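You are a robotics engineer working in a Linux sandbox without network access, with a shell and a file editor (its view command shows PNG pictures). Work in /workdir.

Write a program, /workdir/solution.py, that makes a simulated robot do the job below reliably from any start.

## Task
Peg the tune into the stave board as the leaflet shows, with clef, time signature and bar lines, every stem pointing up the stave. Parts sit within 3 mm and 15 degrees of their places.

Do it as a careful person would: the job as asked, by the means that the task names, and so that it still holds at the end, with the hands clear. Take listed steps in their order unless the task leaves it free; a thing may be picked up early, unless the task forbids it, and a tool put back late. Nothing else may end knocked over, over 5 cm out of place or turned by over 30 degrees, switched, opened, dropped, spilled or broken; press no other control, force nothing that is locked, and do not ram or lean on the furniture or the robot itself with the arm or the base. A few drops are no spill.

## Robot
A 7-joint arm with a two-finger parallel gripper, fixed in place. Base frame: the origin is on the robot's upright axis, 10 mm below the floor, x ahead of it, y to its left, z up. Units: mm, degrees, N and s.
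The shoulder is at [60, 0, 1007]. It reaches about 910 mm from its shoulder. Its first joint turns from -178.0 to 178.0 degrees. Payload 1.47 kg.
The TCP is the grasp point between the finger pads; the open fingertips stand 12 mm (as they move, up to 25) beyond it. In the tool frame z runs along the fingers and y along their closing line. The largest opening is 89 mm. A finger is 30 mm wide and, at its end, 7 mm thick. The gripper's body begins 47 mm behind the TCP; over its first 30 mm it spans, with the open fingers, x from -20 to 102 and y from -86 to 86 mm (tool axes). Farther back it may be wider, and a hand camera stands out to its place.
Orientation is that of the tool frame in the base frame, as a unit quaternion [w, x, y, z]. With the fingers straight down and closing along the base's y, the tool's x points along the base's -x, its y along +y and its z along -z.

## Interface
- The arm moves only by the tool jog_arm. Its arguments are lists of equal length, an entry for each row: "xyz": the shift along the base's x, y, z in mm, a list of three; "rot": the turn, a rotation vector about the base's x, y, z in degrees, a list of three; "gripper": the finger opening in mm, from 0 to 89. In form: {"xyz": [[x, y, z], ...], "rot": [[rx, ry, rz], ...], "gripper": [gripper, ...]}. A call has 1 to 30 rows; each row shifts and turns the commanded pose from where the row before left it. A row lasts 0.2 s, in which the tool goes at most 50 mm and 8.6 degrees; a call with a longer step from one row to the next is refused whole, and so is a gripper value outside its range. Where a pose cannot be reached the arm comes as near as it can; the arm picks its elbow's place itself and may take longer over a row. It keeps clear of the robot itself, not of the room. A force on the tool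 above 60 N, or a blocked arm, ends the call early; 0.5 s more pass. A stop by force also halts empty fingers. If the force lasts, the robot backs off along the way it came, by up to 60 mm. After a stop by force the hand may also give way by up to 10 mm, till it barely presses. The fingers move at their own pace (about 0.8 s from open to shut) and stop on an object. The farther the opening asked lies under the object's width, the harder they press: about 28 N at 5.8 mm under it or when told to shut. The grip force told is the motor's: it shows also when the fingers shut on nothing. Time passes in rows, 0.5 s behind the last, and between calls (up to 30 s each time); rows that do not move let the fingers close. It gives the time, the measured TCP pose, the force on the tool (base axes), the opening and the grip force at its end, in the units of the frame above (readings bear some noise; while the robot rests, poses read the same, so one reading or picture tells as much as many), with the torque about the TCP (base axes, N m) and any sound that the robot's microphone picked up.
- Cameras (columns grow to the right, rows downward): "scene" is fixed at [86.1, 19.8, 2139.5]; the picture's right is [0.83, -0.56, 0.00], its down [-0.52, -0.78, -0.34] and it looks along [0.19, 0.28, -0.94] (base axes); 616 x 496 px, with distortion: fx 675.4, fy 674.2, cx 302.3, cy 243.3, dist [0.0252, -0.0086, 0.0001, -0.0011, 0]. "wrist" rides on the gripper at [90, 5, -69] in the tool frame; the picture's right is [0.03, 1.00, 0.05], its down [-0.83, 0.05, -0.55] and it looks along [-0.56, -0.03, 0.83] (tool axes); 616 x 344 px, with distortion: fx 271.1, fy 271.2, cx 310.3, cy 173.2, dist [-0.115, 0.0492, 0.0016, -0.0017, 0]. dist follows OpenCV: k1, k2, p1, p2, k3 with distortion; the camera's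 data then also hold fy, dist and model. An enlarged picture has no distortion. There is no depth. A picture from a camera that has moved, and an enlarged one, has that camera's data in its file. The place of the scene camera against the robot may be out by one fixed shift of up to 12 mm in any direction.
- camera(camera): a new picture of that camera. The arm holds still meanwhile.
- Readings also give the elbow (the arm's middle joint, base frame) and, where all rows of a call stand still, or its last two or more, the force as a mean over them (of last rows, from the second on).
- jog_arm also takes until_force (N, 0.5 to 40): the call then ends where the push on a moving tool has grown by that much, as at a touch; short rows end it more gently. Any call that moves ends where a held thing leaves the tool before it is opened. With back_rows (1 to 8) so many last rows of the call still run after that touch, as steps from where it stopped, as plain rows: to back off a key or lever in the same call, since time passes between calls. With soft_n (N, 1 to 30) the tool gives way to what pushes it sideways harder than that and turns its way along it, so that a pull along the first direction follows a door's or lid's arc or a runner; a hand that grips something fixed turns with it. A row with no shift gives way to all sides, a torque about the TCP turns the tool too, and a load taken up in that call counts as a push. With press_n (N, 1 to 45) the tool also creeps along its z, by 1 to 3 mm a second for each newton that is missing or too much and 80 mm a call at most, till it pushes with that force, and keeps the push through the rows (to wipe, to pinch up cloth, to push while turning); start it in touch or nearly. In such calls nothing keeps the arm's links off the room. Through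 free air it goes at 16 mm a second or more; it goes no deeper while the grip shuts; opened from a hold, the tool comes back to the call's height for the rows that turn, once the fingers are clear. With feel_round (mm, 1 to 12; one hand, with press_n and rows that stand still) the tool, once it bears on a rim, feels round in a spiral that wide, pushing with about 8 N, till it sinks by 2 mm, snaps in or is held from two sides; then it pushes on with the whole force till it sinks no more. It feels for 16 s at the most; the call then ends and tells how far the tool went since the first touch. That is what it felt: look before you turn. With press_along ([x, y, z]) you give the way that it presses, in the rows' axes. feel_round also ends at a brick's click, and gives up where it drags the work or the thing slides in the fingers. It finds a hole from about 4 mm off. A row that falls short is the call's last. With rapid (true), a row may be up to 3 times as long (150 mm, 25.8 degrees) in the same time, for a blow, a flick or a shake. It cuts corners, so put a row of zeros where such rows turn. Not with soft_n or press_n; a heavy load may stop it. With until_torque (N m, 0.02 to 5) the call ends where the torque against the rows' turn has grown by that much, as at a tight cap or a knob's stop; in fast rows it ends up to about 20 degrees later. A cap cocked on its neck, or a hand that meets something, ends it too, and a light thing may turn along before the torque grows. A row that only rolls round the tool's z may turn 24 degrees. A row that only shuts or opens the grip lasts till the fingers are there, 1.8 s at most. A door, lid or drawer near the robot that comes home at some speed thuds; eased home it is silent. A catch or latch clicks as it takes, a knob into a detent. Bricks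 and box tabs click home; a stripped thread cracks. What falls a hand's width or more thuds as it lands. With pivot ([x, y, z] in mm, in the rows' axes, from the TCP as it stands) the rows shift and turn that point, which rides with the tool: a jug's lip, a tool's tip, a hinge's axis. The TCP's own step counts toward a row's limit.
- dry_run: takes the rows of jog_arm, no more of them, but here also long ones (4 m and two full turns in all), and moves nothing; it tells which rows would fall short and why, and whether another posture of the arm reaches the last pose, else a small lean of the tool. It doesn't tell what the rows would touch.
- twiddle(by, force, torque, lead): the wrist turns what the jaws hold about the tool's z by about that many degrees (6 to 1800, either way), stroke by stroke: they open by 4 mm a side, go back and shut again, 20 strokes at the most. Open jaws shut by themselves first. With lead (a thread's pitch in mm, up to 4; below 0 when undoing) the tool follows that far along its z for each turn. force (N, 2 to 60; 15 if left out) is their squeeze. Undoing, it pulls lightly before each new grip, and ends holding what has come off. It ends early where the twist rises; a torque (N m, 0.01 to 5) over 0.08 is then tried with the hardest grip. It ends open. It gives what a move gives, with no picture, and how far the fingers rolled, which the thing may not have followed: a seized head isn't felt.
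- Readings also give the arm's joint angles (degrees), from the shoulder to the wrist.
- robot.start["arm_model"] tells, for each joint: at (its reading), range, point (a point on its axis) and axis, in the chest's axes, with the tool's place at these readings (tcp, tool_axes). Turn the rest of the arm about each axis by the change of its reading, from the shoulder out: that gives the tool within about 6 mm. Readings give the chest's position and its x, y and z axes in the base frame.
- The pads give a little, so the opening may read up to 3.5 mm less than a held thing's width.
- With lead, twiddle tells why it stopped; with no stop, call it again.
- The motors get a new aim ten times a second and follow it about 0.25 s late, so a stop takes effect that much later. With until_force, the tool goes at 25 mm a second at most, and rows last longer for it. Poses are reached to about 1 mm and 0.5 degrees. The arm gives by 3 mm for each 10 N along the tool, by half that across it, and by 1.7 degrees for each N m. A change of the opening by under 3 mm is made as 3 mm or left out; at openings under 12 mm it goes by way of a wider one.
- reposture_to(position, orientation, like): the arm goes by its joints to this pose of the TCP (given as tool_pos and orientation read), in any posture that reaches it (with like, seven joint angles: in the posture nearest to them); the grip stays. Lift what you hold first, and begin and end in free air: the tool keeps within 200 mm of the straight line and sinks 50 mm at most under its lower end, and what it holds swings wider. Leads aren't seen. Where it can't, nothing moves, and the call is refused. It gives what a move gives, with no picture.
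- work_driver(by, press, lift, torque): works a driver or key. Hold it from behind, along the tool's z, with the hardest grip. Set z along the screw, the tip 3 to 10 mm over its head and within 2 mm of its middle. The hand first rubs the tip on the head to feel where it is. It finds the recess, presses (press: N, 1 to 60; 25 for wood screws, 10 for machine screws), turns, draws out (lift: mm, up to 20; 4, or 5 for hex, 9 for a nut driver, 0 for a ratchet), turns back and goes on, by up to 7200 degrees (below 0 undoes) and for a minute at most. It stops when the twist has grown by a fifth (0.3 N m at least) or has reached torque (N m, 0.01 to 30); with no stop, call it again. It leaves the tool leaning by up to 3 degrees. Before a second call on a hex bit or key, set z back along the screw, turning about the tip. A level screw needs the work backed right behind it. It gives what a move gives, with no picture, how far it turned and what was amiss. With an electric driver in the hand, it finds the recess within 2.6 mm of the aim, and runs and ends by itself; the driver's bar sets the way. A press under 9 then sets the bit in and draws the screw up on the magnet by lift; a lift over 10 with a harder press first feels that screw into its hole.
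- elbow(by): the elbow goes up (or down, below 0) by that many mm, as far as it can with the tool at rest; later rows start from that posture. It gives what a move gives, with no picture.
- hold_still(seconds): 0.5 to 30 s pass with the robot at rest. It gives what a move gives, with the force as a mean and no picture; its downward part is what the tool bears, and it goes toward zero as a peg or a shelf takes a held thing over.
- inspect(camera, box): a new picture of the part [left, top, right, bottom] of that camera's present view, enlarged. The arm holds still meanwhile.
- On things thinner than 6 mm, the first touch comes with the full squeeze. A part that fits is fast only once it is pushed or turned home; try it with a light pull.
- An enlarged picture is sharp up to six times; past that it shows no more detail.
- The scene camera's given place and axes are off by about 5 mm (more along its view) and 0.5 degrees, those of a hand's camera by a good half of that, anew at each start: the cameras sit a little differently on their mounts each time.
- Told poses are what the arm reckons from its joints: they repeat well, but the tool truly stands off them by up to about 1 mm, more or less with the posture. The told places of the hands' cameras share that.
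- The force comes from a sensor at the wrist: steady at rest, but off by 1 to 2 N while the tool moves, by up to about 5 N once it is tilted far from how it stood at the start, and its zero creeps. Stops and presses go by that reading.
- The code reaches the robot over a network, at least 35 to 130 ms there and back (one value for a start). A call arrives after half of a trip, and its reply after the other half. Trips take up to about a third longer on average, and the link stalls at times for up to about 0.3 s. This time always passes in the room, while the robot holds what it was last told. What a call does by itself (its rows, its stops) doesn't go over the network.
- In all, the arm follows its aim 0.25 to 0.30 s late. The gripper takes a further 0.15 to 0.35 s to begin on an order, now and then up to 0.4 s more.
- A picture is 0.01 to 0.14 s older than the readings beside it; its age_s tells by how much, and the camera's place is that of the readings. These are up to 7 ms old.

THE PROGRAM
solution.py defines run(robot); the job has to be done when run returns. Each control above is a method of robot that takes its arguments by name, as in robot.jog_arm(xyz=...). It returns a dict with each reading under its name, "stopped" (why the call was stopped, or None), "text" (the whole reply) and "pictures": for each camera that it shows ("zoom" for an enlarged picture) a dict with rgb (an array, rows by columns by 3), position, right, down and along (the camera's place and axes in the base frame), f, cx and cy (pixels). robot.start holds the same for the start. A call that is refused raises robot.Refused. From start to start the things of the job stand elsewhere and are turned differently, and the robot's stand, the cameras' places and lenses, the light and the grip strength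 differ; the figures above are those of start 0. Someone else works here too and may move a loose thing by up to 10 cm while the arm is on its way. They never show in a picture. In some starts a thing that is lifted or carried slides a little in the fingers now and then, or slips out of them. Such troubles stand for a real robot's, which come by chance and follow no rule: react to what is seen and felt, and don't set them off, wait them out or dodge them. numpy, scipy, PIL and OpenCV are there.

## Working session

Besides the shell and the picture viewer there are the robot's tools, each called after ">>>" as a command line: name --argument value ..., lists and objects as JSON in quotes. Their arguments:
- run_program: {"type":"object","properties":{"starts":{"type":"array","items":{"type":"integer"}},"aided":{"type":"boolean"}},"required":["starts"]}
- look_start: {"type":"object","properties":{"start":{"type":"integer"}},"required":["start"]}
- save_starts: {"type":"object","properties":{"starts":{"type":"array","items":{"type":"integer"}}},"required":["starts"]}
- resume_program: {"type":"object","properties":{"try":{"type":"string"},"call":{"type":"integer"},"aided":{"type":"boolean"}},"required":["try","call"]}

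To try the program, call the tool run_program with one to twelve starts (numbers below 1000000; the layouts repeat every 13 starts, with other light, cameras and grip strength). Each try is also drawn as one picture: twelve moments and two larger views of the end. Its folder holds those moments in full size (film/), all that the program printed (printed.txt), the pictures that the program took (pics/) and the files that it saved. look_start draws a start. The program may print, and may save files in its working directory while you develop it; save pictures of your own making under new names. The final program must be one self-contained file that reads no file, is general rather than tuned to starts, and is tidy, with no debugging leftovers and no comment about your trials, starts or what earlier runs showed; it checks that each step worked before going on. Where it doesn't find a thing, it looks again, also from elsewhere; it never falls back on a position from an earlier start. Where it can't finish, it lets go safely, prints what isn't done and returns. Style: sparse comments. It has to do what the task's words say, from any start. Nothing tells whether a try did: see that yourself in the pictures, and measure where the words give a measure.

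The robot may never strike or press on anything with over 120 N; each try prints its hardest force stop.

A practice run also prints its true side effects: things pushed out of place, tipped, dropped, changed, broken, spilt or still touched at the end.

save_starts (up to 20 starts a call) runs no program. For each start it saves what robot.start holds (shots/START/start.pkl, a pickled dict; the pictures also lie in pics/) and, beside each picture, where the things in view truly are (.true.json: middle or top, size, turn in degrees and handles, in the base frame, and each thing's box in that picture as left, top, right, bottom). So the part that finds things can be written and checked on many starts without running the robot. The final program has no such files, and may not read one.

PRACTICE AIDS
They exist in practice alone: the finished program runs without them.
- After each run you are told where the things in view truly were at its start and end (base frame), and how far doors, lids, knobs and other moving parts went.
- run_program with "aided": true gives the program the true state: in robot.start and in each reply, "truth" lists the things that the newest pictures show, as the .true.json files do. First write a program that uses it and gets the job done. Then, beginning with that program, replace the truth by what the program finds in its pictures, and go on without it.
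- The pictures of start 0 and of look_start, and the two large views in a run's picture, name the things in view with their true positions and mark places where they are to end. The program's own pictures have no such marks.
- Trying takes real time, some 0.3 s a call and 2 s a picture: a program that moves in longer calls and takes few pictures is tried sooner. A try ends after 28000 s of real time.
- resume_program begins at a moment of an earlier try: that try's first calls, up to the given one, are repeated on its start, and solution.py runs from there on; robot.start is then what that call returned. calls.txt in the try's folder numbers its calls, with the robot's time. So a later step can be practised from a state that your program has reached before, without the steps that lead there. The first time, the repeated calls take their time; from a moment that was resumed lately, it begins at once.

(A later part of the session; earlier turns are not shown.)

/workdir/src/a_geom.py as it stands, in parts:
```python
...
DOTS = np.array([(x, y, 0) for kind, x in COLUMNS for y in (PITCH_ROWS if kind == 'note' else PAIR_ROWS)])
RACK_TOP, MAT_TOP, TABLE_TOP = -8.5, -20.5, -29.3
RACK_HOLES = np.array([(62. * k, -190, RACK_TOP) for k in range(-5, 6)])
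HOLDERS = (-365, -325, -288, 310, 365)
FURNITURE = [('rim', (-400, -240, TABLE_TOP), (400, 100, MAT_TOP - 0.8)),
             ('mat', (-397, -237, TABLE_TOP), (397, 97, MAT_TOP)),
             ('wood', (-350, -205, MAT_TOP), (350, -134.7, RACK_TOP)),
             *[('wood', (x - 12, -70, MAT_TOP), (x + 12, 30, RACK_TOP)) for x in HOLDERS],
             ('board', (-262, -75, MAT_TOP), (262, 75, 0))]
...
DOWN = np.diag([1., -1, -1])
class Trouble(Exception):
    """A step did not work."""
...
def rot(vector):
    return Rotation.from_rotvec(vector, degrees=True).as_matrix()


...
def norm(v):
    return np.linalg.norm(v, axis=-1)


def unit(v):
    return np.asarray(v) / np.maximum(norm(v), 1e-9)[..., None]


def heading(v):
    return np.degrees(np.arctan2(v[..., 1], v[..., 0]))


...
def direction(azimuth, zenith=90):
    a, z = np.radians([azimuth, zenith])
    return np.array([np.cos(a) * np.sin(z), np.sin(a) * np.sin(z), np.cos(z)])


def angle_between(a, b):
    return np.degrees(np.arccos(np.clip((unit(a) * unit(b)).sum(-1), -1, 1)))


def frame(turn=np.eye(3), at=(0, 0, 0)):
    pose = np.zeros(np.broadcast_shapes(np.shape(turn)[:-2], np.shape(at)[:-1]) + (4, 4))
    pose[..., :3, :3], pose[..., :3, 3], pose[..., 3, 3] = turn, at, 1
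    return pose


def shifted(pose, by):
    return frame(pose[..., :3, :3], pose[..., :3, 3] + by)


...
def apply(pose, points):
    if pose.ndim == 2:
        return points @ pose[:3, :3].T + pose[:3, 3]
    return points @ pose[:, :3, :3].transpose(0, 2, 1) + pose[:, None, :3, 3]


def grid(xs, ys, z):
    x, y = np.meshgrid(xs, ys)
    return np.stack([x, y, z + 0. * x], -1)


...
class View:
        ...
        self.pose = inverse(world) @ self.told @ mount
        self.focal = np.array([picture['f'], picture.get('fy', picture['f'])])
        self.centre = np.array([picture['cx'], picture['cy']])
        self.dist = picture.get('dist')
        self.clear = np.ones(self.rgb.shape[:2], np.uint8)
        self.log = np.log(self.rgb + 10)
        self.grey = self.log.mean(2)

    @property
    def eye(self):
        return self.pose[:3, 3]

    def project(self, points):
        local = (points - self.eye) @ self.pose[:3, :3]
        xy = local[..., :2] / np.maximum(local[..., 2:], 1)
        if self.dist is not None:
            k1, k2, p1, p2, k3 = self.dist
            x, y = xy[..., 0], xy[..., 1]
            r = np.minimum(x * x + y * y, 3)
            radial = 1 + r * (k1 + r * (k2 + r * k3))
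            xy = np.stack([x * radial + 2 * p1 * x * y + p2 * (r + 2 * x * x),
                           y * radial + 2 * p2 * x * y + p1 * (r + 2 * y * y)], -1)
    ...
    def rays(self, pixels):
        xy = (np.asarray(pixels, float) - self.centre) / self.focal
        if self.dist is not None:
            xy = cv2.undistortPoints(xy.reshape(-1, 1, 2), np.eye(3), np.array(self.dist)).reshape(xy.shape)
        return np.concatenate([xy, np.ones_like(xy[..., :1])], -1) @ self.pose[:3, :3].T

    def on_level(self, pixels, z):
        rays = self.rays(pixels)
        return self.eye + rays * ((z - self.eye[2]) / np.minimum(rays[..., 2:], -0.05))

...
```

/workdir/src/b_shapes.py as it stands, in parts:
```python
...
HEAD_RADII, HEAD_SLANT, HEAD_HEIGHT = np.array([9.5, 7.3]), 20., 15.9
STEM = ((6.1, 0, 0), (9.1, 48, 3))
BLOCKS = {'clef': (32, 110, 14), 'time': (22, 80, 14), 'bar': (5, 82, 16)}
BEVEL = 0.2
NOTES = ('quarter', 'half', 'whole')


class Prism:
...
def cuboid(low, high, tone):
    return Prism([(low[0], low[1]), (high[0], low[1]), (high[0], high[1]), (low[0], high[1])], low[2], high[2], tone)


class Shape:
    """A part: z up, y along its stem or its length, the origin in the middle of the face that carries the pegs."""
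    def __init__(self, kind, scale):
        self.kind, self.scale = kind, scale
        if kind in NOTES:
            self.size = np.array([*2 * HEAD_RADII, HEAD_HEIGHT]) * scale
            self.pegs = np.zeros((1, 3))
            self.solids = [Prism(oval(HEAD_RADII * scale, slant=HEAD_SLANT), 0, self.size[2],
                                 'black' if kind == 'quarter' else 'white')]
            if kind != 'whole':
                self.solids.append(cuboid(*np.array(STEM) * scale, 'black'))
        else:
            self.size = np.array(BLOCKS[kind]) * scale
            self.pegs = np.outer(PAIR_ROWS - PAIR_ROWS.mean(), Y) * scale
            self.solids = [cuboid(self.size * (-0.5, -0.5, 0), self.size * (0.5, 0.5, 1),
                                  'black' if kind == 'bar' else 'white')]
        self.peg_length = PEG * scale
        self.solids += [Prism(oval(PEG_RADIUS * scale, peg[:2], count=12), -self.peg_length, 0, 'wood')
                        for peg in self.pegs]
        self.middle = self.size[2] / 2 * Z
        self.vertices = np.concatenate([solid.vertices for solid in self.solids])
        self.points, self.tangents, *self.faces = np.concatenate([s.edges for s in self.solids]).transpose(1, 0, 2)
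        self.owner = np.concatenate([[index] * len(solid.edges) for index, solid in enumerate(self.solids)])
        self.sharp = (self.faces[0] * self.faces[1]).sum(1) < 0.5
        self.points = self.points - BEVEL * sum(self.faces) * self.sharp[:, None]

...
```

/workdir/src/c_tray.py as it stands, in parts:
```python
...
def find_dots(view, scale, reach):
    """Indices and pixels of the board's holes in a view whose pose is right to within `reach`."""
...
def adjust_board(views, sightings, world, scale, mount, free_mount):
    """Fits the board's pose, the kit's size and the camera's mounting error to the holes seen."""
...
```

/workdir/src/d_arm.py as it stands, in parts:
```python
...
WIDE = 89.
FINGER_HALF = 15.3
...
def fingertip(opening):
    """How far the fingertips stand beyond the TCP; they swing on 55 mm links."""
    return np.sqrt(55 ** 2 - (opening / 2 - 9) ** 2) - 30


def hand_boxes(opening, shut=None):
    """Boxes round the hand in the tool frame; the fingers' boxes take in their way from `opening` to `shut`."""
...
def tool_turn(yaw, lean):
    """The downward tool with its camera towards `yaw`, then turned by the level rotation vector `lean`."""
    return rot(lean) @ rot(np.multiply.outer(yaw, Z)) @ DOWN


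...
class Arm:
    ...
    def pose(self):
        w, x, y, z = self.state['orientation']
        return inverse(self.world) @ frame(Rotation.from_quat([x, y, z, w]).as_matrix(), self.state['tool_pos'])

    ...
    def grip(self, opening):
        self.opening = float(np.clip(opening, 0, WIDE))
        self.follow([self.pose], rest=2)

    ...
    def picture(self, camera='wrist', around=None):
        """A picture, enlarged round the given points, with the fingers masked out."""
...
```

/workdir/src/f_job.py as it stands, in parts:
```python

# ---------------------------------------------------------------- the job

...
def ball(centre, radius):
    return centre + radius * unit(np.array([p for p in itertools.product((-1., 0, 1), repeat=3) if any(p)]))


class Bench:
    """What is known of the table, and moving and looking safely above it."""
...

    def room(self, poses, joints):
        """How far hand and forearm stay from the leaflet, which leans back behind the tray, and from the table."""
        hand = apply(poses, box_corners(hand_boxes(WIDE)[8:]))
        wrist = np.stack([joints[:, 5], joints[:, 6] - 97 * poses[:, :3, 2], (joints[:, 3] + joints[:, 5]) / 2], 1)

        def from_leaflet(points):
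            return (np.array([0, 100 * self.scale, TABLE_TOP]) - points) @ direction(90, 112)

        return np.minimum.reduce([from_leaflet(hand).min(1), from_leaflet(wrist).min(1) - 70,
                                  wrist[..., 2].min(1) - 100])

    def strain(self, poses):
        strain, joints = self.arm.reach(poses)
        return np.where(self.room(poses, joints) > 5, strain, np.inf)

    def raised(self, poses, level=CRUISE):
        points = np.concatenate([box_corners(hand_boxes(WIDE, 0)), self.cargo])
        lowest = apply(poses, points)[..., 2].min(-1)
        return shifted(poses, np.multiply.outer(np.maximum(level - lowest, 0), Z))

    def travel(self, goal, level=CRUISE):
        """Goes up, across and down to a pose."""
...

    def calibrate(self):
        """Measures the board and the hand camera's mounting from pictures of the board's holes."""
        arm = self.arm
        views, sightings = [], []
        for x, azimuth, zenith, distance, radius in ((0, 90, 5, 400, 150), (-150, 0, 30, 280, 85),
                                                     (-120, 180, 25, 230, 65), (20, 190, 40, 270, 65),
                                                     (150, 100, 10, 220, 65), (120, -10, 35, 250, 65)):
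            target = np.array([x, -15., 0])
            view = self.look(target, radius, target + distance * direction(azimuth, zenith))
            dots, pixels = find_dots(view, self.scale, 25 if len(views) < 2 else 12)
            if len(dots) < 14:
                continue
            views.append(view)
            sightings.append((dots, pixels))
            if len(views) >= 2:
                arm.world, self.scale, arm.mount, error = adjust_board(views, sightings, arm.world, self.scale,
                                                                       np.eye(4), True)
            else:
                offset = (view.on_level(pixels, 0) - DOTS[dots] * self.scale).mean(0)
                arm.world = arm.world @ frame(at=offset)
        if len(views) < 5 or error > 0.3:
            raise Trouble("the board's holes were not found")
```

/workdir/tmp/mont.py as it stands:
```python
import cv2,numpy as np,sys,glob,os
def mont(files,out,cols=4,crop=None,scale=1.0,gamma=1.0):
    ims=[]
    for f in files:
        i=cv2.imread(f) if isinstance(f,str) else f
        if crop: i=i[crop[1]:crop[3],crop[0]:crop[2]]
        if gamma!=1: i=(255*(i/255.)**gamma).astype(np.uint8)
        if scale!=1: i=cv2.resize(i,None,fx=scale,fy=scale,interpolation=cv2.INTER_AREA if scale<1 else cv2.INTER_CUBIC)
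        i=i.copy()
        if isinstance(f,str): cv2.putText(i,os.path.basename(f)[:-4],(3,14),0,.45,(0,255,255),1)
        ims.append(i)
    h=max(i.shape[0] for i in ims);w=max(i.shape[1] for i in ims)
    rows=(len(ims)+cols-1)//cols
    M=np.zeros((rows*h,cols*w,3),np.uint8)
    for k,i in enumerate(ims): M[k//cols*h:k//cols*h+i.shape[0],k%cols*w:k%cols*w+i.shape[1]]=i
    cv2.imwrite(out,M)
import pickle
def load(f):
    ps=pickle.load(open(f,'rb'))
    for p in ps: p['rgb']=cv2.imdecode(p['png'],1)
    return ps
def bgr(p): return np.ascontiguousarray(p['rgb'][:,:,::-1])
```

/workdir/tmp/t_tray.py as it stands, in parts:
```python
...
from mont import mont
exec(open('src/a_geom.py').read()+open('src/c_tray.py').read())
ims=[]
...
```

```bash
cd /workdir && python3 - <<'E'
import re
s=open('src/b_shapes.py').read()
s=s.replace("BLOCKS = {'clef': (32, 110, 14), 'time': (22, 80, 14), 'bar': (5, 82, 16)}","BLOCKS = {'clef': (32.4, 110, 14), 'time': (22, 80, 14), 'bar': (5, 81.6, 16)}")
s=s.replace("""            if kind != 'whole':
                self.solids.append(cuboid(*np.array(STEM) * scale, 'black'))
""","""            steps = np.array([(1, 0.4, 1), (0.78, 0.78, 1), (0.4, 1, 1)]) * self.size
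            self.body = placed(frame(rot(HEAD_SLANT * Z)), spans(steps[:, None] * UNIT_BOX))
            if kind != 'whole':
                self.solids.append(cuboid(*np.array(STEM) * scale, 'black'))
""")
s=s.replace("""            self.solids = [cuboid(self.size * (-0.5, -0.5, 0), self.size * (0.5, 0.5, 1),
                                  'black' if kind == 'bar' else 'white')]
""","""            self.solids = [cuboid(*self.size * UNIT_BOX, 'black' if kind == 'bar' else 'white')]
            self.body = spans([self.size * UNIT_BOX])
""")
s=s.replace("""        self.middle = self.size[2] / 2 * Z
""","""        self.limbs = spans([(solid.vertices.min(0), solid.vertices.max(0)) for solid in self.solids[1:]])
        self.boxes = np.concatenate([self.body, self.limbs])
        self.middle = self.size[2] / 2 * Z
""")
s=s.replace("NOTES = ('quarter', 'half', 'whole')\n","NOTES = ('quarter', 'half', 'whole')\nUNIT_BOX = np.array([(-0.5, -0.5, 0), (0.5, 0.5, 1)])\n")
open('src/b_shapes.py','w').write(s)

s=open('src/a_geom.py').read()
s=s.replace('''def grid(xs, ys, z):''','''def spans(boxes):
    """Turns boxes given by two corners into boxes given by a centre and three half edges."""
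    low, high = np.split(np.asarray(boxes, float), 2, -2)
    return np.concatenate([(low + high) / 2, (high - low) / 2 * np.eye(3)], -2)


def placed(pose, boxes):
    boxes = boxes @ np.swapaxes(pose[..., None, :3, :3], -1, -2)
    boxes[..., 0, :] += pose[..., None, :3, 3]
    return boxes


def clearance(bodies, shifts, obstacles, enough):
    """The gap, up to `enough`, between the obstacles and each body of boxes at each of its shifts."""
    gaps = np.full(shifts.shape[:2], enough, np.float32)
    low, high = shifts.min(1, keepdims=True), shifts.max(1, keepdims=True)
    centres, extents = bodies[:, :, 0] + (low + high) / 2, np.abs(bodies[:, :, 1:]).sum(2) + (high - low) / 2
    first, second = np.triu_indices(6, 1)
    for obstacle in obstacles:
        apart = (np.abs(centres - obstacle[0]) - extents - np.abs(obstacle[1:]).sum(0)).max(2)
        for box in np.flatnonzero((apart < enough).any(0)):
            near = np.flatnonzero(apart[:, box] < enough)
            edges = np.concatenate([bodies[near, box, 1:], np.broadcast_to(obstacle[1:], (len(near), 3, 3))], 1)
            axes = unit(np.cross(edges[:, first], edges[:, second]) + 1e-6 * Z).astype(np.float32)
            offsets = (shifts[near] + bodies[near, box, :1] - obstacle[0]).astype(np.float32)
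            radii = np.abs(axes @ edges.transpose(0, 2, 1)).sum(2, keepdims=True, dtype=np.float32)
            gaps[near] = np.minimum(gaps[near], (np.abs(axes @ offsets.transpose(0, 2, 1)) - radii).max(1))
    return gaps


def grid(xs, ys, z):''')
open('src/a_geom.py','w').write(s)

s=open('src/f_job.py').read()
i=s.index("    def calibrate(self):")
s=s[:i]+'''    def calibrate(self):
        """Measures the board and the hand camera's mounting from the board's holes, seen with many hand turns."""
        arm = self.arm
        views, sightings, error = [], [], np.inf
        for x, yaw, pitch, roll, distance in ((0, 90, 30, 0, 400), (-150, 90, -15, 0, 240), (-150, 20, 50, 0, 230),
                                              (-20, -10, -10, 0, 210), (0, 50, 25, -28, 220), (150, 10, 45, 0, 230),
                                              (150, 90, 0, 0, 200), (150, 160, 50, 0, 230), (20, 190, -10, 0, 210),
                                              (-150, 170, 45, 0, 230), (0, 130, 25, 28, 220), (0, 90, 55, 0, 250)):
            target = np.array([x, -20., 0])
            turns = tool_turn(yaw, np.zeros(3)) @ rot(np.outer([1, 0.7, 0.4], (roll, pitch - 20, 0)) + 20 * Y)
            sight = arm.lens.eye + distance * unit(arm.lens.rays(arm.lens.size * (0.5, 0.38)))
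            poses = self.raised(frame(turns, target - turns @ sight))
            poses = poses[self.strain(poses) < 2]
            if not len(poses):
                continue
            self.travel(poses[0])
            view = arm.picture(around=target + ball(0, distance * (0.27 if views else 0.37)) * (1, 1, 0.3))
            dots, pixels = find_dots(view, self.scale, 25 if len(views) < 2 else 12)
            if len(dots) < 14:
                continue
            views.append(view)
            sightings.append((dots, pixels))
            if len(views) >= 2:
                arm.world, self.scale, arm.mount, error = adjust_board(views, sightings, arm.world, self.scale,
                                                                       np.eye(4), True)
            else:
                offset = (view.on_level(pixels, 0) - DOTS[dots] * self.scale).mean(0)
                arm.world = arm.world @ frame(at=offset)
        if len(views) < 7 or error > 0.3:
            raise Trouble("the board's holes were not found")
'''
s=s.replace("wrist[..., 2].min(1) - 100]","wrist[..., 2].min(1) - 80]")
s=s.replace("# ---------------------------------------------------------------- the job","# ---------------------------------------------------------------- moving and looking")
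open('src/e_bench.py','w').write(s)
import os; os.remove('src/f_job.py')
E
cat > src/f_plan.py <<'E'


# ---------------------------------------------------------------- choosing grasps

SPARE = 7.
BACK = 30.


class Part:
    def __init__(self, shape, pose):
        self.shape, self.pose = shape, pose
        self.moves = 0

    @property
    def boxes(self):
        return placed(self.pose, self.shape.boxes)

    @property
    def middle(self):
        return apply(self.pose, self.shape.middle)


class Grips:
    """All ways to hold a shape by the sides of its body: turns of the tool, each with many places of the TCP."""

    def __init__(self, shape):
        round_head = shape.kind in NOTES
        azimuths = np.arange(0, 360, 10 if round_head else 90 if shape.size[1] < WIDE - SPARE else 180)
        angles = np.array(list(itertools.product(azimuths, np.arange(0, 360, 5))))
        self.turns = Rotation.from_euler('ZY', angles, degrees=True).as_matrix() @ DOWN
        closing = self.turns[:, :, 1]
        sideways = np.cross(Z, closing)
        heights = (np.arange(12) / 12 - 11 / 24) * shape.size[2]
        if round_head:
            stretch = rot(HEAD_SLANT * Z) * shape.size / 2
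            contact = unit(closing @ stretch) @ stretch.T
            self.widths = 2 * (contact * closing).sum(1)
            skew = angle_between(contact, closing)
            across = np.outer((contact * sideways).sum(1), (-1, 1))
        else:
            self.widths, skew = np.abs(closing) @ shape.size, np.zeros(len(closing))
            across = np.outer(np.abs(sideways) @ shape.size, np.linspace(-0.48, 0.48, 25))
        lateral, depth, _ = grid(np.arange(-15, 15.1, 1.5), np.arange(-4, 8.1, 0.75), 0).reshape(-1, 3).T
        self.places = (shape.middle + lateral[:, None] * self.turns[:, None, :, 0]
                       + (depth - fingertip(self.widths)[:, None])[..., None] * self.turns[:, None, :, 2])
        self.hands = spans([hand_boxes(width + SPARE, width + 5) for width in self.widths])
        self.hands[:, :2, 0, 2] += (fingertip(self.widths) - fingertip(self.widths + 5)).clip(0)[:, None]
        self.holds = np.zeros(self.places.shape[:2])
        for index, turn in enumerate(self.turns):
            spots = (np.multiply.outer(across[index], sideways[index])[:, None] + np.outer(heights, Z)) @ turn
            inside = np.minimum(depth - spots[..., 2:], FINGER_HALF - np.abs(spots[..., :1] - lateral))
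            covered = np.clip(inside / 1.5, 0, 1)
            if round_head:
                self.holds[index] = covered.min(0).mean(0) * shape.size[2]
            else:
                self.holds[index] = 0.7 * np.sqrt(covered.mean((0, 1)) * np.ptp(across[index]) * shape.size[2])
        self.merits = np.minimum(self.holds, 8.5) + 0.15 * self.holds - 0.1 * skew[:, None] - 0.04 * np.abs(lateral)
        self.merits[self.holds < 3.5] = -np.inf


class Transfer:
    """A part's way to a target pose: the tool's pose on the part, and how far above the target it is let go."""

    def __init__(self, merit=-np.inf, grip=None, width=0., target=None, short=0., seated=False):
        self.merit, self.grip, self.width = merit, grip, width
        self.target, self.short, self.seated = target, short, seated


class Planner:
    """Rates the grasps of one part where it lies, and finds the best of them for given targets."""

    def __init__(self, bench, part, grips, others, daring=0.):
        self.bench, self.part, self.grips, self.daring = bench, part, grips, daring
        self.loose = np.concatenate([other.boxes for other in others] + [np.zeros((0, 4, 3))])
        turns = part.pose[:3, :3] @ grips.turns
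        index = np.flatnonzero((angle_between(turns[..., 2], -Z) < 67) & (np.abs(turns[:, 2, 1]) < 0.5))
        merits = grips.merits[index] - self.crowding(part.pose, index, grips.places[index], True)
        keep = np.isfinite(merits.max(1))
        self.index, self.merits = index[keep], merits[keep]
        if keep.any():
            tools = part.pose @ frame(grips.turns[self.index], grips.places[self.index, self.merits.argmax(1)])
            self.merits -= self.effort(tools)[:, None]

    def crowding(self, poses, index, places, picking):
        """The cost of how near the hand comes to the furniture, the other parts and the part's own stem and pegs."""
        hands = placed(poses @ frame(self.grips.turns[index]), self.grips.hands[index])
        shifts = places @ np.swapaxes(poses[..., :3, :3], -1, -2)
        fixed = self.bench.furniture
        if picking:
            fixed = np.concatenate([fixed, placed(poses, self.part.shape.limbs)])
        hard, soft = clearance(hands, shifts, fixed, 2), clearance(hands, shifts, self.loose, 4)
        cost = 1.5 * (2 - hard) + 0.6 * (4 - soft)
        return np.where((hard > 0.8) & (soft > 1 - self.daring * picking), cost, np.inf)

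    def effort(self, tools):
        both = np.concatenate([tools, self.bench.raised(tools @ frame(at=-BACK * Z))])
        return self.bench.strain(both).reshape(2, -1).max(0) + 0.02 * angle_between(tools[:, :3, 2], -Z)

    def best(self, targets, costs, seated):
        """The best transfer to one of these poses, which differ only in place and heading."""
        grips, shape = self.grips, self.part.shape
        if not len(targets) or not len(self.index):
            return Transfer()
        up = targets[0, 2, :3]
        boxes = placed(frame(grips.turns[self.index]), grips.hands[self.index][:, :8]) @ up
        lowest = (boxes[..., 0] - np.abs(boxes[..., 1:]).sum(2)).min(1)[:, None] + grips.places[self.index] @ up
        shorts = np.maximum(1.2 + (0 if seated else (shape.vertices @ up).min()) - lowest, 0)
        merits = self.merits - 0.06 * shorts ** 2 - 0.1 * shorts
        merits[shorts > (shape.peg_length - 2 if seated else 5)] = -np.inf
        tilts = angle_between(grips.turns[self.index, :, 2], -up)
        ranks = np.where(tilts < 67, merits.max(1) - 0.02 * tilts, -np.inf)
        rows = np.argsort(-ranks)[:min(np.isfinite(ranks).sum(), 6000 // len(targets), 400)]
        if not len(rows):
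            return Transfer()
        columns = np.argsort(-merits[rows], 1)[:, :max(200 // len(targets), 3)]
        which = np.repeat(np.arange(len(targets)), len(rows))
        rows, columns = np.tile(rows, len(targets))[:, None], np.tile(columns, (len(targets), 1))
        index, shorts = self.index[rows[:, 0]], shorts[rows, columns]
        places = grips.places[index[:, None], columns]
        merits = merits[rows, columns] - np.reshape(costs, (-1, 1))[which]
        merits -= self.crowding(targets[which], index, places + shorts[..., None] * up, False)
        each, column = np.arange(len(merits)), merits.argmax(1)
        merits, shorts, holds = merits[each, column], shorts[each, column], frame(grips.turns[index],
                                                                                  places[each, column])
        hopes = merits - 0.02 * tilts[rows[:, 0]]
        result = Transfer()
        for batch in np.array_split(np.argsort(-hopes), len(hopes) // 200 + 1):
            if not hopes[batch[0]] > result.merit + 0.2:
                break
            tools = shifted(targets[which[batch]] @ holds[batch], np.outer(shorts[batch], Z))
            totals = merits[batch] - self.effort(tools)
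            if totals.max() > result.merit:
                k = batch[totals.argmax()]
                result = Transfer(totals.max(), holds[k], grips.widths[index[k]], targets[which[k]], shorts[k], seated)
        return result

    def roomy(self, targets, next_turns, opening, count):
        """The targets that leave most room round the part and for the hand that is to take it next, with costs."""
        shape, still = self.part.shape, np.zeros((len(targets), 1, 3))
        middles = apply(targets, shape.middle[None])[:, 0]
        tools = frame(next_turns, middles - fingertip(opening) * next_turns[:, :, 2])
        room = clearance(placed(targets, shape.boxes), still, self.loose, 25)[:, 0]
        reach = clearance(placed(tools, spans(hand_boxes(opening))), still, self.loose, 12)[:, 0]
        costs = (25 - room) / 15 + (12 - reach) / 4 + norm(middles - self.part.middle) / 500
        costs += np.minimum(self.bench.strain(tools), 5)
        order = np.argsort(costs)
        order = order[room[order] > 5][:count]
        return targets[order], costs[order] - costs[order].min(initial=5)

    def to_spare_seat(self):
        """Stands the part up in the rack or in a holder."""
        shape, scale = self.part.shape, self.bench.scale
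        if shape.kind in NOTES:
            seats, yaws = RACK_HOLES, range(0, 360, 20)
        else:
            seats, yaws = np.array([(x, -20, RACK_TOP) for x in HOLDERS]), (0, 180)
        targets = np.array([frame(rot(yaw * Z), seat * scale) for seat in seats for yaw in yaws])
        next_turns = np.tile(tool_turn(90, 10 * X), (len(targets), 1, 1))
        return self.best(*self.roomy(targets, next_turns, shape.size[0] + 12, 108), True)

    def to_rack_top(self):
        """Lays the part on its side on the rack, facing a way from which it can be stood up next."""
        shape, scale = self.part.shape, self.bench.scale
        up = self.part.pose[2, :3]
        if shape.kind not in NOTES:
            ups = [Y, -Y] if shape.kind == 'clef' else [X, -X]
        elif up[2] > -0.7:
            ups = [direction(azimuth) for azimuth in (-15, 20, 70, 110, 145, 180)]
        else:
            ups = [direction(azimuth, zenith) for azimuth in (90, 135, 180) for zenith in (95, 115)]
        results = []
        for up in ups:
            upright = rot(unit(np.cross(up, Z)) * angle_between(up, Z))
            vertices = shape.vertices @ upright.T
            foot = (vertices.min(0) + vertices.max(0)) / 2 * (1, 1, 0) + vertices.min(0) * Z
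            targets = np.array([frame(rot(yaw * Z), np.array([x, -168, RACK_TOP]) * scale) @ frame(upright, -foot)
                                for x in range(-279, 280, 62) for yaw in range(0, 360, 20)])
            facing = unit(targets[:, :3, 2] * (1, 1, 0))
            next_turns = tool_turn(heading(-facing), 57 * np.cross(Z, facing))
            opening = 34 if shape.kind in NOTES else WIDE
            result = self.best(*self.roomy(targets, next_turns, opening, 50), False)
            result.merit -= 0.012 * angle_between(up, -X) * (shape.kind in NOTES)
            results.append(result)
        return max(results, key=lambda transfer: transfer.merit)
E
python3 - <<'E'
s=open('/workdir/src/e_bench.py').read()
s=s.replace('''    def room(self, poses, joints):''','''    @property
    def furniture(self):
        table = ((-2000, -2000, -500), (2000, 2000, TABLE_TOP))
        return spans([table] + [box for _, *box in FURNITURE]) * self.scale

    def room(self, poses, joints):''')
open('/workdir/src/e_bench.py','w').write(s)
E
cat > tmp/t_plan.py <<'E'
exec(open('/workdir/tmp/dev.py').read())
fits=pickle.load(open('tmp/fits.pkl','rb'))
class Fake:
    def __init__(s,st): s.start=pickle.load(open(f'shots/{st}/start.pkl','rb'))
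def desc(t,part):
    if t.grip is None: return '      --'+' '*37
    a=part.pose@t.grip; b=t.target@t.grip
    f=lambda T:angle_between(T[:3,2],-Z)*(1 if T[2,0]>=0 else -1)
    return 'm%5.1f phi%4d pick%4d place%4d short%4.1f x%4d'%(t.merit,heading(t.grip[:3,1]),f(a),f(b),t.short,t.target[0,3])
for run in sorted({f[0] for f in fits}):
    fs=[f for f in fits if f[0]==run]; b=Bench(Fake(run.split('start')[1])); b.arm.world,b.scale=fs[0][4],fs[0][5]
    shapes={k:Shape(k,b.scale) for k in NOTES+tuple(BLOCKS)}; t0=time.time(); grips={k:Grips(s) for k,s in shapes.items()}; print(run,'grips',time.time()-t0)
    parts=[Part(shapes[f[2]],f[3]) for f in fs]
    for p in parts:
        t0=time.time(); pl=Planner(b,p,grips[p.shape.kind],[o for o in parts if o is not p]); t1=time.time()
        x={'clef':-240.5,'time':-208.5,'bar':39.5}.get(p.shape.kind,-108.5)
        g=pl.best(frame(at=np.array([x,-25 if p.shape.kind in NOTES else 5,0])*b.scale)[None],[0],True); t2=time.time()
        r=pl.to_spare_seat() if g.merit<8 else Transfer(); t3=time.time(); s=pl.to_rack_top() if max(g.merit,r.merit)<4 else Transfer(); t4=time.time()
        print(p.shape.kind[:2],p.middle.round().astype(int)[:2],'tilt %d up %d face %d'%(angle_between(p.pose[:3,2],Z),heading(p.pose[2,:3]),heading(p.pose[:3,2])),'\t',desc(g,p),'|',desc(r,p),'|',desc(s,p),np.diff([t0,t1,t2,t3,t4]).round(1))
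E
python3 tmp/t_plan.py
```

```text
006_start0 grips 0.8054397106170654
qu [-426 -186] tilt 90 up -179 face 138 	       --                                      |       --                                      | m  9.7 phi -80 pick  -9 place  10 short 0.0 x  32 [0.1 0.  0.  0.6]
wh [-308 -247] tilt 4 up -39 face -93 	 m 10.2 phi  19 pick  -4 place   0 short 0.0 x-104 |       --                                      |       --                                      [0.5 0.1 0.  0. ]
ti [-404  -17] tilt 0 up 168 face 2 	 m  8.4 phi   0 pick  20 place  19 short 0.0 x-200 |       --                                      |       --                                      [0.1 0.  0.  0. ]
qu [-279 -200] tilt 1 up 46 face -128 	 m  9.9 phi  19 pick   1 place   0 short 0.0 x-104 |       --                                      |       --                                      [0.5 0.1 0.  0. ]
ba [-313  -19] tilt 0 up -63 face -63 	 m  4.3 phi  90 pick -20 place -19 short 0.0 x  38 | m  9.5 phi 180 pick  15 place  14 short 0.0 x-312 |       --                                      [0.1 0.  0.1 0. ]
qu [-189 -214] tilt 90 up -179 face 141 	       --                                      |       --                                      | m  7.9 phi -90 pick  -1 place   0 short 0.0 x-204 [0.2 0.  0.  0.5]
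ba [-276  -19] tilt 0 up 113 face -65 	 m  9.8 phi   0 pick   5 place   4 short 0.0 x  38 |       --                                      |       --                                      [0.1 0.  0.  0. ]
qu [-187 -101] tilt 2 up 83 face 139 	 m  9.9 phi 110 pick  -2 place   0 short 0.0 x-104 |       --                                      |       --                                      [0.5 0.1 0.  0. ]
ha [ -97 -250] tilt 179 up 125 face 74 	       --                                      |       --                                      | m  7.0 phi -70 pick   0 place  65 short 0.0 x  33 [0.5 0.  0.1 0.9]
qu [-122 -121] tilt 16 up -147 face -24 	 m  9.5 phi 110 pick   7 place  -9 short 0.0 x-104 |       --                                      |       --                                      [0.6 0.1 0.  0. ]
qu [  -1 -218] tilt 90 up -178 face 125 	       --                                      | m -6.0 phi  90 pick  60 place -29 short 7.5 x   0 | m  9.6 phi -70 pick -18 place  19 short 0.2 x  32 [0.2 0.  0.1 0.7]
ha [ 214 -115] tilt 92 up -179 face -97 	       --                                      |       --                                      | m  9.5 phi 100 pick  10 place -10 short 0.0 x 218 [0.1 0.  0.  0.6]
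cl [299 -19] tilt 0 up -153 face -153 	 m  9.2 phi -90 pick -10 place  -9 short 0.0 x-231 |       --                                      |       --                                      [0. 0. 0. 0.]
ba [350 -18] tilt 0 up -179 face -179 	 m  9.0 phi   0 pick  -5 place  -4 short 0.0 x  38 |       --                                      |       --                                      [0.1 0.  0.  0. ]
qu [423 -94] tilt 90 up 179 face 19 	       --                                      |       --                                      | m  9.7 phi -80 pick -10 place  10 short 0.0 x 283 [0.2 0.  0.  0.7]
qu [ 403 -173] tilt 89 up 132 face 74 	       --                                      |       --                                      |       --                                      [0.1 0.  0.  0.3]
006_start20 grips 0.776160478591919
ti [-419 -168] tilt 179 up -177 face 51 	       --                                      |       --                                      | m  2.2 phi  90 pick -25 place  65 short 2.4 x-200 [0.1 0.  0.  0.2]
qu [-243 -233] tilt 90 up -179 face 87 	       --                                      |       --                                      | m  9.0 phi -80 pick  -9 place  10 short 0.0 x-270 [0.1 0.  0.  0.6]
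wh [-394  -52] tilt 0 up -19 face 0 	 m  6.4 phi  49 pick -15 place -14 short 0.0 x-101 | m  7.9 phi-159 pick  20 place  19 short 0.3 x-289 |       --                                      [0.5 0.1 0.4 0. ]
qu [-399    6] tilt 89 up -7 face 139 	       --                                      |       --                                      | m -2.9 phi  70 pick  28 place  25 short 0.0 x-274 [0.2 0.  0.  0.3]
ba [-303  -18] tilt 0 up 34 face -145 	 m  9.6 phi   0 pick  10 place   9 short 0.0 x  36 |       --                                      |       --                                      [0.1 0.  0.  0. ]
ba [-268  -19] tilt 1 up 179 face 0 	 m 10.0 phi   0 pick   5 place   4 short 0.0 x  36 |       --                                      |       --                                      [0.1 0.  0.  0. ]
qu [-162  -94] tilt 89 up 179 face 76 	       --                                      |       --                                      | m  4.6 phi -90 pick  10 place   9 short 0.0 x-270 [0.2 0.  0.  0.3]
qu [-109 -223] tilt 91 up -168 face 173 	 m  2.4 phi 100 pick  66 place -24 short 5.3 x-101 | m  3.3 phi 100 pick  66 place -24 short 5.3 x-289 | m  9.9 phi -70 pick  -8 place  19 short 0.4 x -26 [0.2 0.  0.3 0.7]
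qu [-114  -83] tilt 90 up 148 face 94 	       --                                      |       --                                      |       --                                      [0.1 0.  0.  0.3]
ha [   6 -212] tilt 90 up -179 face 138 	       --                                      |       --                                      | m  9.4 phi -70 pick -19 place  19 short 0.4 x -26 [0.2 0.  0.  0.6]
qu [ 194 -240] tilt 179 up 66 face 81 	       --                                      |       --                                      | m  7.5 phi -70 pick   0 place  65 short 0.0 x 270 [0.5 0.  0.  0.8]
cl [289 -19] tilt 0 up -11 face 169 	 m  9.5 phi -90 pick  -4 place  -4 short 0.0 x-224 |       --                                      |       --                                      [0. 0. 0. 0.]
ba [341 -18] tilt 0 up -9 face -158 	 m 10.4 phi   0 pick   0 place   0 short 0.0 x  36 |       --                                      |       --                                      [0.1 0.  0.  0. ]
qu [ 269 -234] tilt 98 up -177 face -112 	       --                                      |       --                                      | m  7.0 phi  90 pick  14 place   4 short 0.0 x 269 [0.2 0.  0.  0.6]
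ha [ 390 -150] tilt 90 up 179 face -23 	 m  1.2 phi  90 pick  65 place -24 short 5.9 x-101 | m  1.8 phi  90 pick  65 place -25 short 5.9 x-231 | m  9.2 phi -90 pick   0 place   0 short 0.0 x 269 [0.2 0.  0.2 0.7]
qu [ 371 -244] tilt 92 up -179 face -112 	       --                                      |       --                                      | m  9.5 phi 100 pick   9 place -10 short 0.0 x 269 [0.1 0.  0.  0.6]
006_start3 grips 0.7221298217773438
qu [-349 -220] tilt 17 up -106 face -173 	 m  9.5 phi -70 pick -17 place   0 short 0.0 x-101 |       --                                      |       --                                      [0.5 0.1 0.  0. ]
ha [-407 -178] tilt 90 up 149 face -127 	 m -0.0 phi  60 pick  65 place -24 short 4.5 x-101 | m  0.5 phi  60 pick  65 place -24 short 4.5 x-290 | m  7.2 phi-120 pick   0 place   4 short 0.0 x-250 [0.2 0.  0.1 0.5]
qu [-425  -63] tilt 90 up -179 face 140 	       --                                      |       --                                      | m  9.7 phi -80 pick  -9 place  10 short 0.0 x-258 [0.2 0.  0.  0.5]
wh [-344  -93] tilt 3 up 103 face -16 	 m 10.2 phi  19 pick   3 place   0 short 0.0 x-101 |       --                                      |       --                                      [0.5 0.1 0.  0. ]
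ti [-370   69] tilt 90 up 179 face 67 	       --                                      |       --                                      | m  9.8 phi  90 pick   0 place   0 short 0.0 x-204 [0.  0.  0.  0.2]
ba [-305  -19] tilt 0 up -23 face -23 	 m  9.5 phi   0 pick   0 place   0 short 0.0 x  37 |       --                                      |       --                                      [0.1 0.  0.  0. ]
ba [-270  -19] tilt 0 up -52 face -52 	 m  9.5 phi   0 pick   0 place   0 short 0.0 x  37 |       --                                      |       --                                      [0.1 0.  0.  0. ]
qu [-167 -234] tilt 98 up -177 face -115 	 m -4.1 phi 100 pick  63 place -35 short 6.9 x-101 | m -3.5 phi 100 pick  63 place -35 short 6.9 x-290 | m  5.4 phi -80 pick  -8 place  11 short 0.0 x-207 [0.1 0.  0.1 0.5]
qu [ -39 -255] tilt 89 up -179 face -73 	       --                                      |       --                                      | m  9.4 phi 100 pick  -9 place -10 short 0.0 x -26 [0.1 0.  0.  0.4]
qu [  56 -217] tilt 90 up -178 face 145 	 m -5.9 phi  90 pick  55 place -34 short 6.9 x-101 | m -5.2 phi  90 pick  55 place -34 short 6.9 x 290 | m  9.6 phi -80 pick  -8 place   9 short 0.0 x  96 [0.2 0.  0.1 0.6]
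qu [202 -90] tilt 89 up 178 face 75 	       --                                      |       --                                      | m  9.5 phi -80 pick  11 place  10 short 0.0 x 275 [0.2 0.  0.  0.5]
qu [ 149 -253] tilt 91 up -179 face -120 	       --                                      |       --                                      | m  9.6 phi 100 pick   9 place -10 short 0.0 x 275 [0.1 0.  0.  0.5]
ha [312  26] tilt 88 up -179 face -54 	       --                                      |       --                                      |       --                                      [0.2 0.  0.  0.3]
ba [348 -11] tilt 0 up -11 face -144 	 m 10.4 phi   0 pick   0 place   0 short 0.0 x  37 |       --                                      |       --                                      [0.1 0.  0.  0. ]
qu [394   2] tilt 91 up -179 face 163 	       --                                      |       --                                      | m  9.6 phi -80 pick  -9 place  10 short 0.0 x 275 [0.2 0.  0.  0.6]
cl [ 363 -127] tilt 15 up 145 face 43 	 m  9.9 phi -90 pick -15 place   0 short 0.0 x-225 |       --                                      |       --                                      [0. 0. 0. 0.]
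```

```bash
cd /workdir && python3 - <<'E'
s=open('src/f_plan.py').read()
i,j=s.index("class Grips:"),s.index("class Transfer:")
s=s[:i]+'''class Grips:
    """All ways to hold a shape by its body or its stem: turns of the tool, each with many places of the TCP."""

    def __init__(self, shape):
        families = [self.family(shape.middle, shape.size, shape.kind in NOTES, shape.limbs, 0)]
        if shape.kind in STEMMED:
            stem = shape.limbs[0]
            families.append(self.family(stem[0] + 5 * Y, 2 * stem[1:].sum(0) - 10 * Y, False, shape.body, 3))
        self.turns, self.places, self.widths, self.hands, self.merits = map(np.concatenate, zip(*families))

    @staticmethod
    def family(middle, size, rounded, obstacles, handicap):
        step = 10 if rounded else 90 if 10 < size[0] and size[1] < WIDE - SPARE else 180
        angles = list(itertools.product(range(90, 450, step), range(0, 360, 5)))
        turns = Rotation.from_euler('ZY', angles, degrees=True).as_matrix() @ DOWN
        closing = turns[:, :, 1]
        sideways = np.cross(Z, closing)
        if rounded:
            stretch = rot(HEAD_SLANT * Z) * size / 2
            contact = unit(closing @ stretch) @ stretch.T
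            widths, skew = 2 * (contact * closing).sum(1), angle_between(contact, closing)
            across = np.outer((contact * sideways).sum(1), (-1, 1))
        else:
            widths, skew = np.abs(closing) @ size, np.zeros(len(turns))
            across = np.outer(np.abs(sideways) @ size, np.linspace(-0.48, 0.48, 25))
        lateral, depth, _ = grid(np.arange(-15, 15.1, 1.5), np.arange(-3.75, 8.3, 0.75), 0).reshape(-1, 3).T
        places = (middle + lateral[:, None] * turns[:, None, :, 0]
                  + (depth - fingertip(widths)[:, None])[..., None] * turns[:, None, :, 2])
        heights = np.outer(np.linspace(-0.46, 0.46, 12) * size[2], Z)
        holds = np.zeros(places.shape[:2])
        for index, turn in enumerate(turns):
            spots = (np.outer(across[index], sideways[index])[:, None] + heights) @ turn
            inside = np.minimum(depth - spots[..., 2:], FINGER_HALF - np.abs(spots[..., :1] - lateral))
            covered = np.clip(inside / 1.2, 0, 1)
            holds[index] = (covered.min(0).mean(0) * size[2] if rounded else
                            0.7 * np.sqrt(covered.mean((0, 1)) * np.ptp(across[index]) * size[2]))
        hands = spans([hand_boxes(max(width + SPARE, NARROW), width) for width in widths])
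        # The pads may lie along the stem, so the part itself is tested against fingers that stand a little off.
        slack = placed(frame(turns), spans([hand_boxes(max(width + SPARE, NARROW), width + 4) for width in widths]))
        gaps = clearance(slack, places, obstacles, 2)
        merits = (np.minimum(holds, 8.5) + 0.15 * holds - 0.1 * skew[:, None] - 0.04 * np.abs(lateral)
                  - 1.5 * (2 - gaps) - handicap)
        return turns, places, widths, hands, np.where((holds > 3.5) & (gaps > 0.8), merits, -np.inf)


'''+s[j:]
s=s.replace('''        fixed = self.bench.furniture
        if picking:
            fixed = np.concatenate([fixed, placed(poses, self.part.shape.limbs)])
        hard, soft = clearance(hands, shifts, fixed, 2), clearance(hands, shifts, self.loose, 4)
''','''        hard, soft = clearance(hands, shifts, self.bench.furniture, 2), clearance(hands, shifts, self.loose, 4)
''').replace("the furniture, the other parts and the part's own stem and pegs.","the furniture and the other parts.")
s=s.replace("SPARE = 7.\n","SPARE, NARROW = 7., 13.\n")
i=s.index("    def to_rack_top(self):")
s=s[:i]+'''    def lying(self, ups, spots):
        """The best way to lay the part down with one of these sides up and its top face at one of these spots."""
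        shape, results = self.part.shape, []
        for up in ups:
            side = unit(np.cross(up, Z))
            turn = np.array([np.cross(side, up), side, up])
            vertices = shape.vertices @ turn.T
            foot = (vertices[:, 0].max(), (vertices[:, 1].min() + vertices[:, 1].max()) / 2, vertices[:, 2].min())
            places = np.array([frame(rot(yaw * Z), np.array([x, y, RACK_TOP]) * shape.scale) for x, y, yaw in spots])
            facing = places[:, :3, 0]
            next_turns = tool_turn(heading(-facing), 55 * np.cross(Z, facing))
            opening = 34 if shape.kind in NOTES else WIDE
            result = self.best(*self.roomy(places @ frame(turn, -np.array(foot)), next_turns, opening, 20), False)
            result.merit -= 0.04 * angle_between(up, -X) * (shape.kind in NOTES)
            results.append(result)
        return max(results, key=lambda transfer: transfer.merit)

    def to_rack_top(self):
        """Lays the part on its side on the rack. At the rack's edge a slanting hand can reach well round it."""
        kind = self.part.shape.kind
        inset = -2 if kind in NOTES else 3
        edge = [(x, -205 + inset, -90) for x in range(-295, 296, 59)] + [(inset - 350, -170, 180), (350 - inset, -170, 0)]
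        if kind not in NOTES:
            return self.lying([Y, -Y] if kind == 'clef' else [X, -X], edge)
        if self.part.pose[2, 2] > -0.7:
            return self.lying([direction(azimuth) for azimuth in (-17, 110, 145, 180, 290)[:5 if kind == 'whole' else 4]],
                              edge)
        return self.lying([direction(azimuth, zenith) for azimuth in (90, 135, 180) for zenith in (95, 112)],
                          [(x, -165, yaw) for x in range(-279, 280, 62) for yaw in (0, 180)])
'''
open('src/f_plan.py','w').write(s)
s=open('src/b_shapes.py').read()
s=s.replace("NOTES = ('quarter', 'half', 'whole')\n","STEMMED = ('quarter', 'half')\nNOTES = STEMMED + ('whole',)\n").replace("if kind != 'whole':","if kind in STEMMED:")
open('src/b_shapes.py','w').write(s)
E
cat > tmp/t_plan.py <<'E'
exec(open('/workdir/tmp/dev.py').read())
fits=pickle.load(open('tmp/fits.pkl','rb'))
class Fake:
    def __init__(s,st): s.start=pickle.load(open(f'shots/{st}/start.pkl','rb'))
def desc(t,part):
    if t.grip is None: return '--'
    a=part.pose@t.grip; b=t.target@t.grip
    f=lambda T:angle_between(T[:3,2],-Z)*(1 if T[2,0]>=0 else -1)
    return 'm%.1f w%d phi%d %d>%d sh%.1f x%d,%d'%(t.merit,t.width,heading(t.grip[:3,1]),f(a),f(b),t.short,*t.target[:2,3])
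for run in sorted({f[0] for f in fits}):
    fs=[f for f in fits if f[0]==run]; b=Bench(Fake(run.split('start')[1])); b.arm.world,b.scale=fs[0][4],fs[0][5]
    shapes={k:Shape(k,b.scale) for k in NOTES+tuple(BLOCKS)}; t0=time.time(); grips={k:Grips(s) for k,s in shapes.items()}; print(run,'grips',time.time()-t0)
    parts=[Part(shapes[f[2]],f[3]) for f in fs]
    for p in parts:
        t0=time.time(); q=Part(p.shape,p.pose); out=[]
        for step in range(4):
            pl=Planner(b,q,grips[p.shape.kind],[o for o in parts if o is not p])
            x={'clef':-240.5,'time':-208.5,'bar':39.5}.get(p.shape.kind,-108.5)
            g=pl.best(frame(at=np.array([x,-25 if p.shape.kind in NOTES else 5,0])*b.scale)[None],[0],True)
            if g.merit>3: out.append('G '+desc(g,q)); break
            r=pl.to_spare_seat()
            if r.merit>3: out.append('R '+desc(r,q)); q.pose=r.target; continue
            s=pl.to_rack_top(); out.append('(%.1f %.1f) S '%(g.merit,r.merit)+desc(s,q))
            if s.grip is None: break
            q.pose=s.target
        if len(out)>1 or g.merit<7: print(p.shape.kind[:2],p.middle.round().astype(int)[:2],'tilt %d up %d face %d'%(angle_between(p.pose[:3,2],Z),heading(p.pose[2,:3]),heading(p.pose[:3,2])),' | '.join(out).replace('(-inf -inf) ',''),'%.1f'%(time.time()-t0))
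E
python3 tmp/t_plan.py
```

```text
006_start0 grips 1.820159912109375
qu [-426 -186] tilt 90 up -179 face 138 S m9.6 w14 phi-80 -9>9 sh0.0 x323,-183 | R m4.4 w14 phi-90 -25>65 sh1.9 x298,-182 | G m10.0 w14 phi110 0>0 sh0.0 x-104,-24 1.4
ba [-313  -19] tilt 0 up -63 face -63 R m9.5 w4 phi180 15>14 sh0.0 x-312,-19 | R m9.5 w4 phi180 14>14 sh0.0 x-312,-19 | R m9.5 w4 phi180 14>14 sh0.0 x-312,-19 | R m9.5 w4 phi180 14>14 sh0.0 x-312,-19 0.3
qu [-189 -214] tilt 90 up -179 face 141 S m7.8 w14 phi-90 -1>0 sh0.0 x323,-183 | R m4.4 w14 phi-90 -25>65 sh1.9 x298,-182 | G m10.0 w14 phi110 0>0 sh0.0 x-104,-24 1.4
ha [ -97 -250] tilt 179 up 125 face 74 S m6.3 w14 phi-70 -4>63 sh0.1 x47,-139 | (-inf -4.8) S m9.4 w14 phi100 19>-11 sh0.0 x94,-184 | (-0.1 0.3) S m9.7 w14 phi100 10>10 sh0.0 x94,-184 | (-0.1 0.3) S m9.7 w14 phi100 10>10 sh0.0 x94,-184 2.5
qu [  -1 -218] tilt 90 up -178 face 125 (-inf -5.6) S m9.3 w14 phi-80 -8>9 sh0.0 x323,-183 | R m4.4 w14 phi-90 -25>65 sh1.9 x298,-182 | G m10.0 w14 phi110 0>0 sh0.0 x-104,-24 1.5
ha [ 214 -115] tilt 92 up -179 face -97 S m9.2 w14 phi90 2>0 sh0.0 x323,-183 | R m4.4 w14 phi-90 -25>65 sh1.9 x298,-182 | G m10.0 w14 phi110 0>0 sh0.0 x-104,-24 1.4
qu [423 -94] tilt 90 up 179 face 19 S m9.7 w14 phi-80 -10>9 sh0.0 x323,-183 | R m4.4 w14 phi-90 -25>65 sh1.9 x298,-182 | G m10.0 w14 phi110 0>0 sh0.0 x-104,-24 1.4
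qu [ 403 -173] tilt 89 up 132 face 74 S -- 0.2
006_start20 grips 1.788123607635498
ti [-419 -168] tilt 179 up -177 face 51 S m2.0 w74 phi90 -25>65 sh2.2 x310,-158 | G m5.9 w74 phi90 -39>50 sh1.9 x-194,4 0.2
qu [-243 -233] tilt 90 up -179 face 87 S m9.0 w13 phi-80 -11>-11 sh0.0 x313,-177 | R m5.6 w14 phi-90 -25>65 sh0.0 x289,-177 | G m9.9 w13 phi-69 0>0 sh0.0 x-101,-23 1.5
wh [-394  -52] tilt 0 up -19 face 0 G m6.3 w16 phi60 -15>-14 sh0.0 x-101,-23 0.5
qu [-399    6] tilt 89 up -7 face 139 S m-8.0 w15 phi70 28>25 sh0.0 x313,-139 | R m3.4 w15 phi70 -25>65 sh0.0 x289,-177 | G m9.9 w13 phi-69 0>0 sh0.0 x-101,-23 1.2
qu [-162  -94] tilt 89 up 179 face 76 S -- 0.2
qu [-109 -223] tilt 91 up -168 face 173 R m3.3 w13 phi100 66>-24 sh4.8 x-289,-177 | G m9.9 w13 phi-69 0>0 sh0.0 x-101,-23 0.9
qu [-114  -83] tilt 90 up 148 face 94 S -- 0.2
ha [   6 -212] tilt 90 up -179 face 138 S m9.3 w13 phi-80 -10>-11 sh0.0 x313,-177 | R m5.6 w14 phi-90 -25>65 sh0.0 x289,-177 | G m9.9 w13 phi-69 0>0 sh0.0 x-101,-23 1.4
qu [ 194 -240] tilt 179 up 66 face 81 S m6.6 w13 phi-70 -5>63 sh0.0 x219,-135 | (-inf -6.3) S m9.1 w14 phi-90 -21>0 sh0.0 x313,-177 | R m5.6 w14 phi-90 -25>65 sh0.0 x289,-177 | G m9.9 w13 phi-69 0>0 sh0.0 x-101,-23 2.4
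qu [ 269 -234] tilt 98 up -177 face -112 S m7.2 w14 phi90 9>0 sh0.0 x313,-177 | R m5.6 w14 phi-90 -25>65 sh0.0 x289,-177 | G m9.9 w13 phi-69 0>0 sh0.0 x-101,-23 1.4
ha [ 390 -150] tilt 90 up 179 face -23 (1.4 2.1) S m9.2 w14 phi-90 0>0 sh0.0 x313,-177 | R m5.6 w14 phi-90 -25>65 sh0.0 x289,-177 | G m9.9 w13 phi-69 0>0 sh0.0 x-101,-23 1.6
qu [ 371 -244] tilt 92 up -179 face -112 (-8.2 -7.8) S m9.4 w14 phi90 2>0 sh0.0 x313,-177 | R m5.6 w14 phi-90 -25>65 sh0.0 x289,-177 | G m9.9 w13 phi-69 0>0 sh0.0 x-101,-23 1.5
006_start3 grips 1.746565580368042
ha [-407 -178] tilt 90 up 149 face -127 (-0.1 0.5) S m6.4 w16 phi-120 0>4 sh0.0 x-315,-142 | (-1.5 2.0) S m6.5 w16 phi-130 4>4 sh0.0 x-315,-142 | (-1.5 2.0) S m6.5 w16 phi-130 4>4 sh0.0 x-315,-142 | (-1.5 2.0) S m6.5 w16 phi-130 4>4 sh0.0 x-315,-142 1.8
qu [-425  -63] tilt 90 up -179 face 140 S m9.7 w13 phi-80 -9>9 sh0.0 x-315,-140 | G m5.7 w14 phi-90 -25>65 sh0.0 x-101,-23 0.5
ti [-370   69] tilt 90 up 179 face 67 S m9.8 w74 phi90 0>0 sh0.0 x-276,-176 | G m4.3 w74 phi-90 -25>65 sh0.0 x-195,4 0.2
qu [-167 -234] tilt 98 up -177 face -115 (-3.7 -3.2) S m5.6 w13 phi-80 -8>11 sh0.0 x-315,-140 | G m5.7 w14 phi-90 -25>65 sh0.0 x-101,-23 0.6
qu [ -39 -255] tilt 89 up -179 face -73 S m9.4 w13 phi100 -9>10 sh0.0 x-295,-179 | G m5.4 w14 phi-90 -25>65 sh0.0 x-101,-23 0.5
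qu [  56 -217] tilt 90 up -178 face 145 (-5.4 -4.7) S m9.6 w13 phi-80 -8>9 sh0.0 x-315,-140 | G m5.7 w14 phi-90 -25>65 sh0.0 x-101,-23 0.6
qu [202 -90] tilt 89 up 178 face 75 S m9.5 w13 phi-80 11>9 sh0.0 x-315,-140 | G m5.7 w14 phi-90 -25>65 sh0.0 x-101,-23 0.5
qu [ 149 -253] tilt 91 up -179 face -120 S m9.4 w13 phi100 -10>-11 sh0.0 x-315,-140 | G m5.7 w14 phi-90 -25>65 sh0.0 x-101,-23 0.5
ha [312  26] tilt 88 up -179 face -54 S -- 0.3
qu [394   2] tilt 91 up -179 face 163 S m9.6 w13 phi-80 -9>9 sh0.0 x-315,-140 | G m5.7 w14 phi-90 -25>65 sh0.0 x-101,-23 0.6
```

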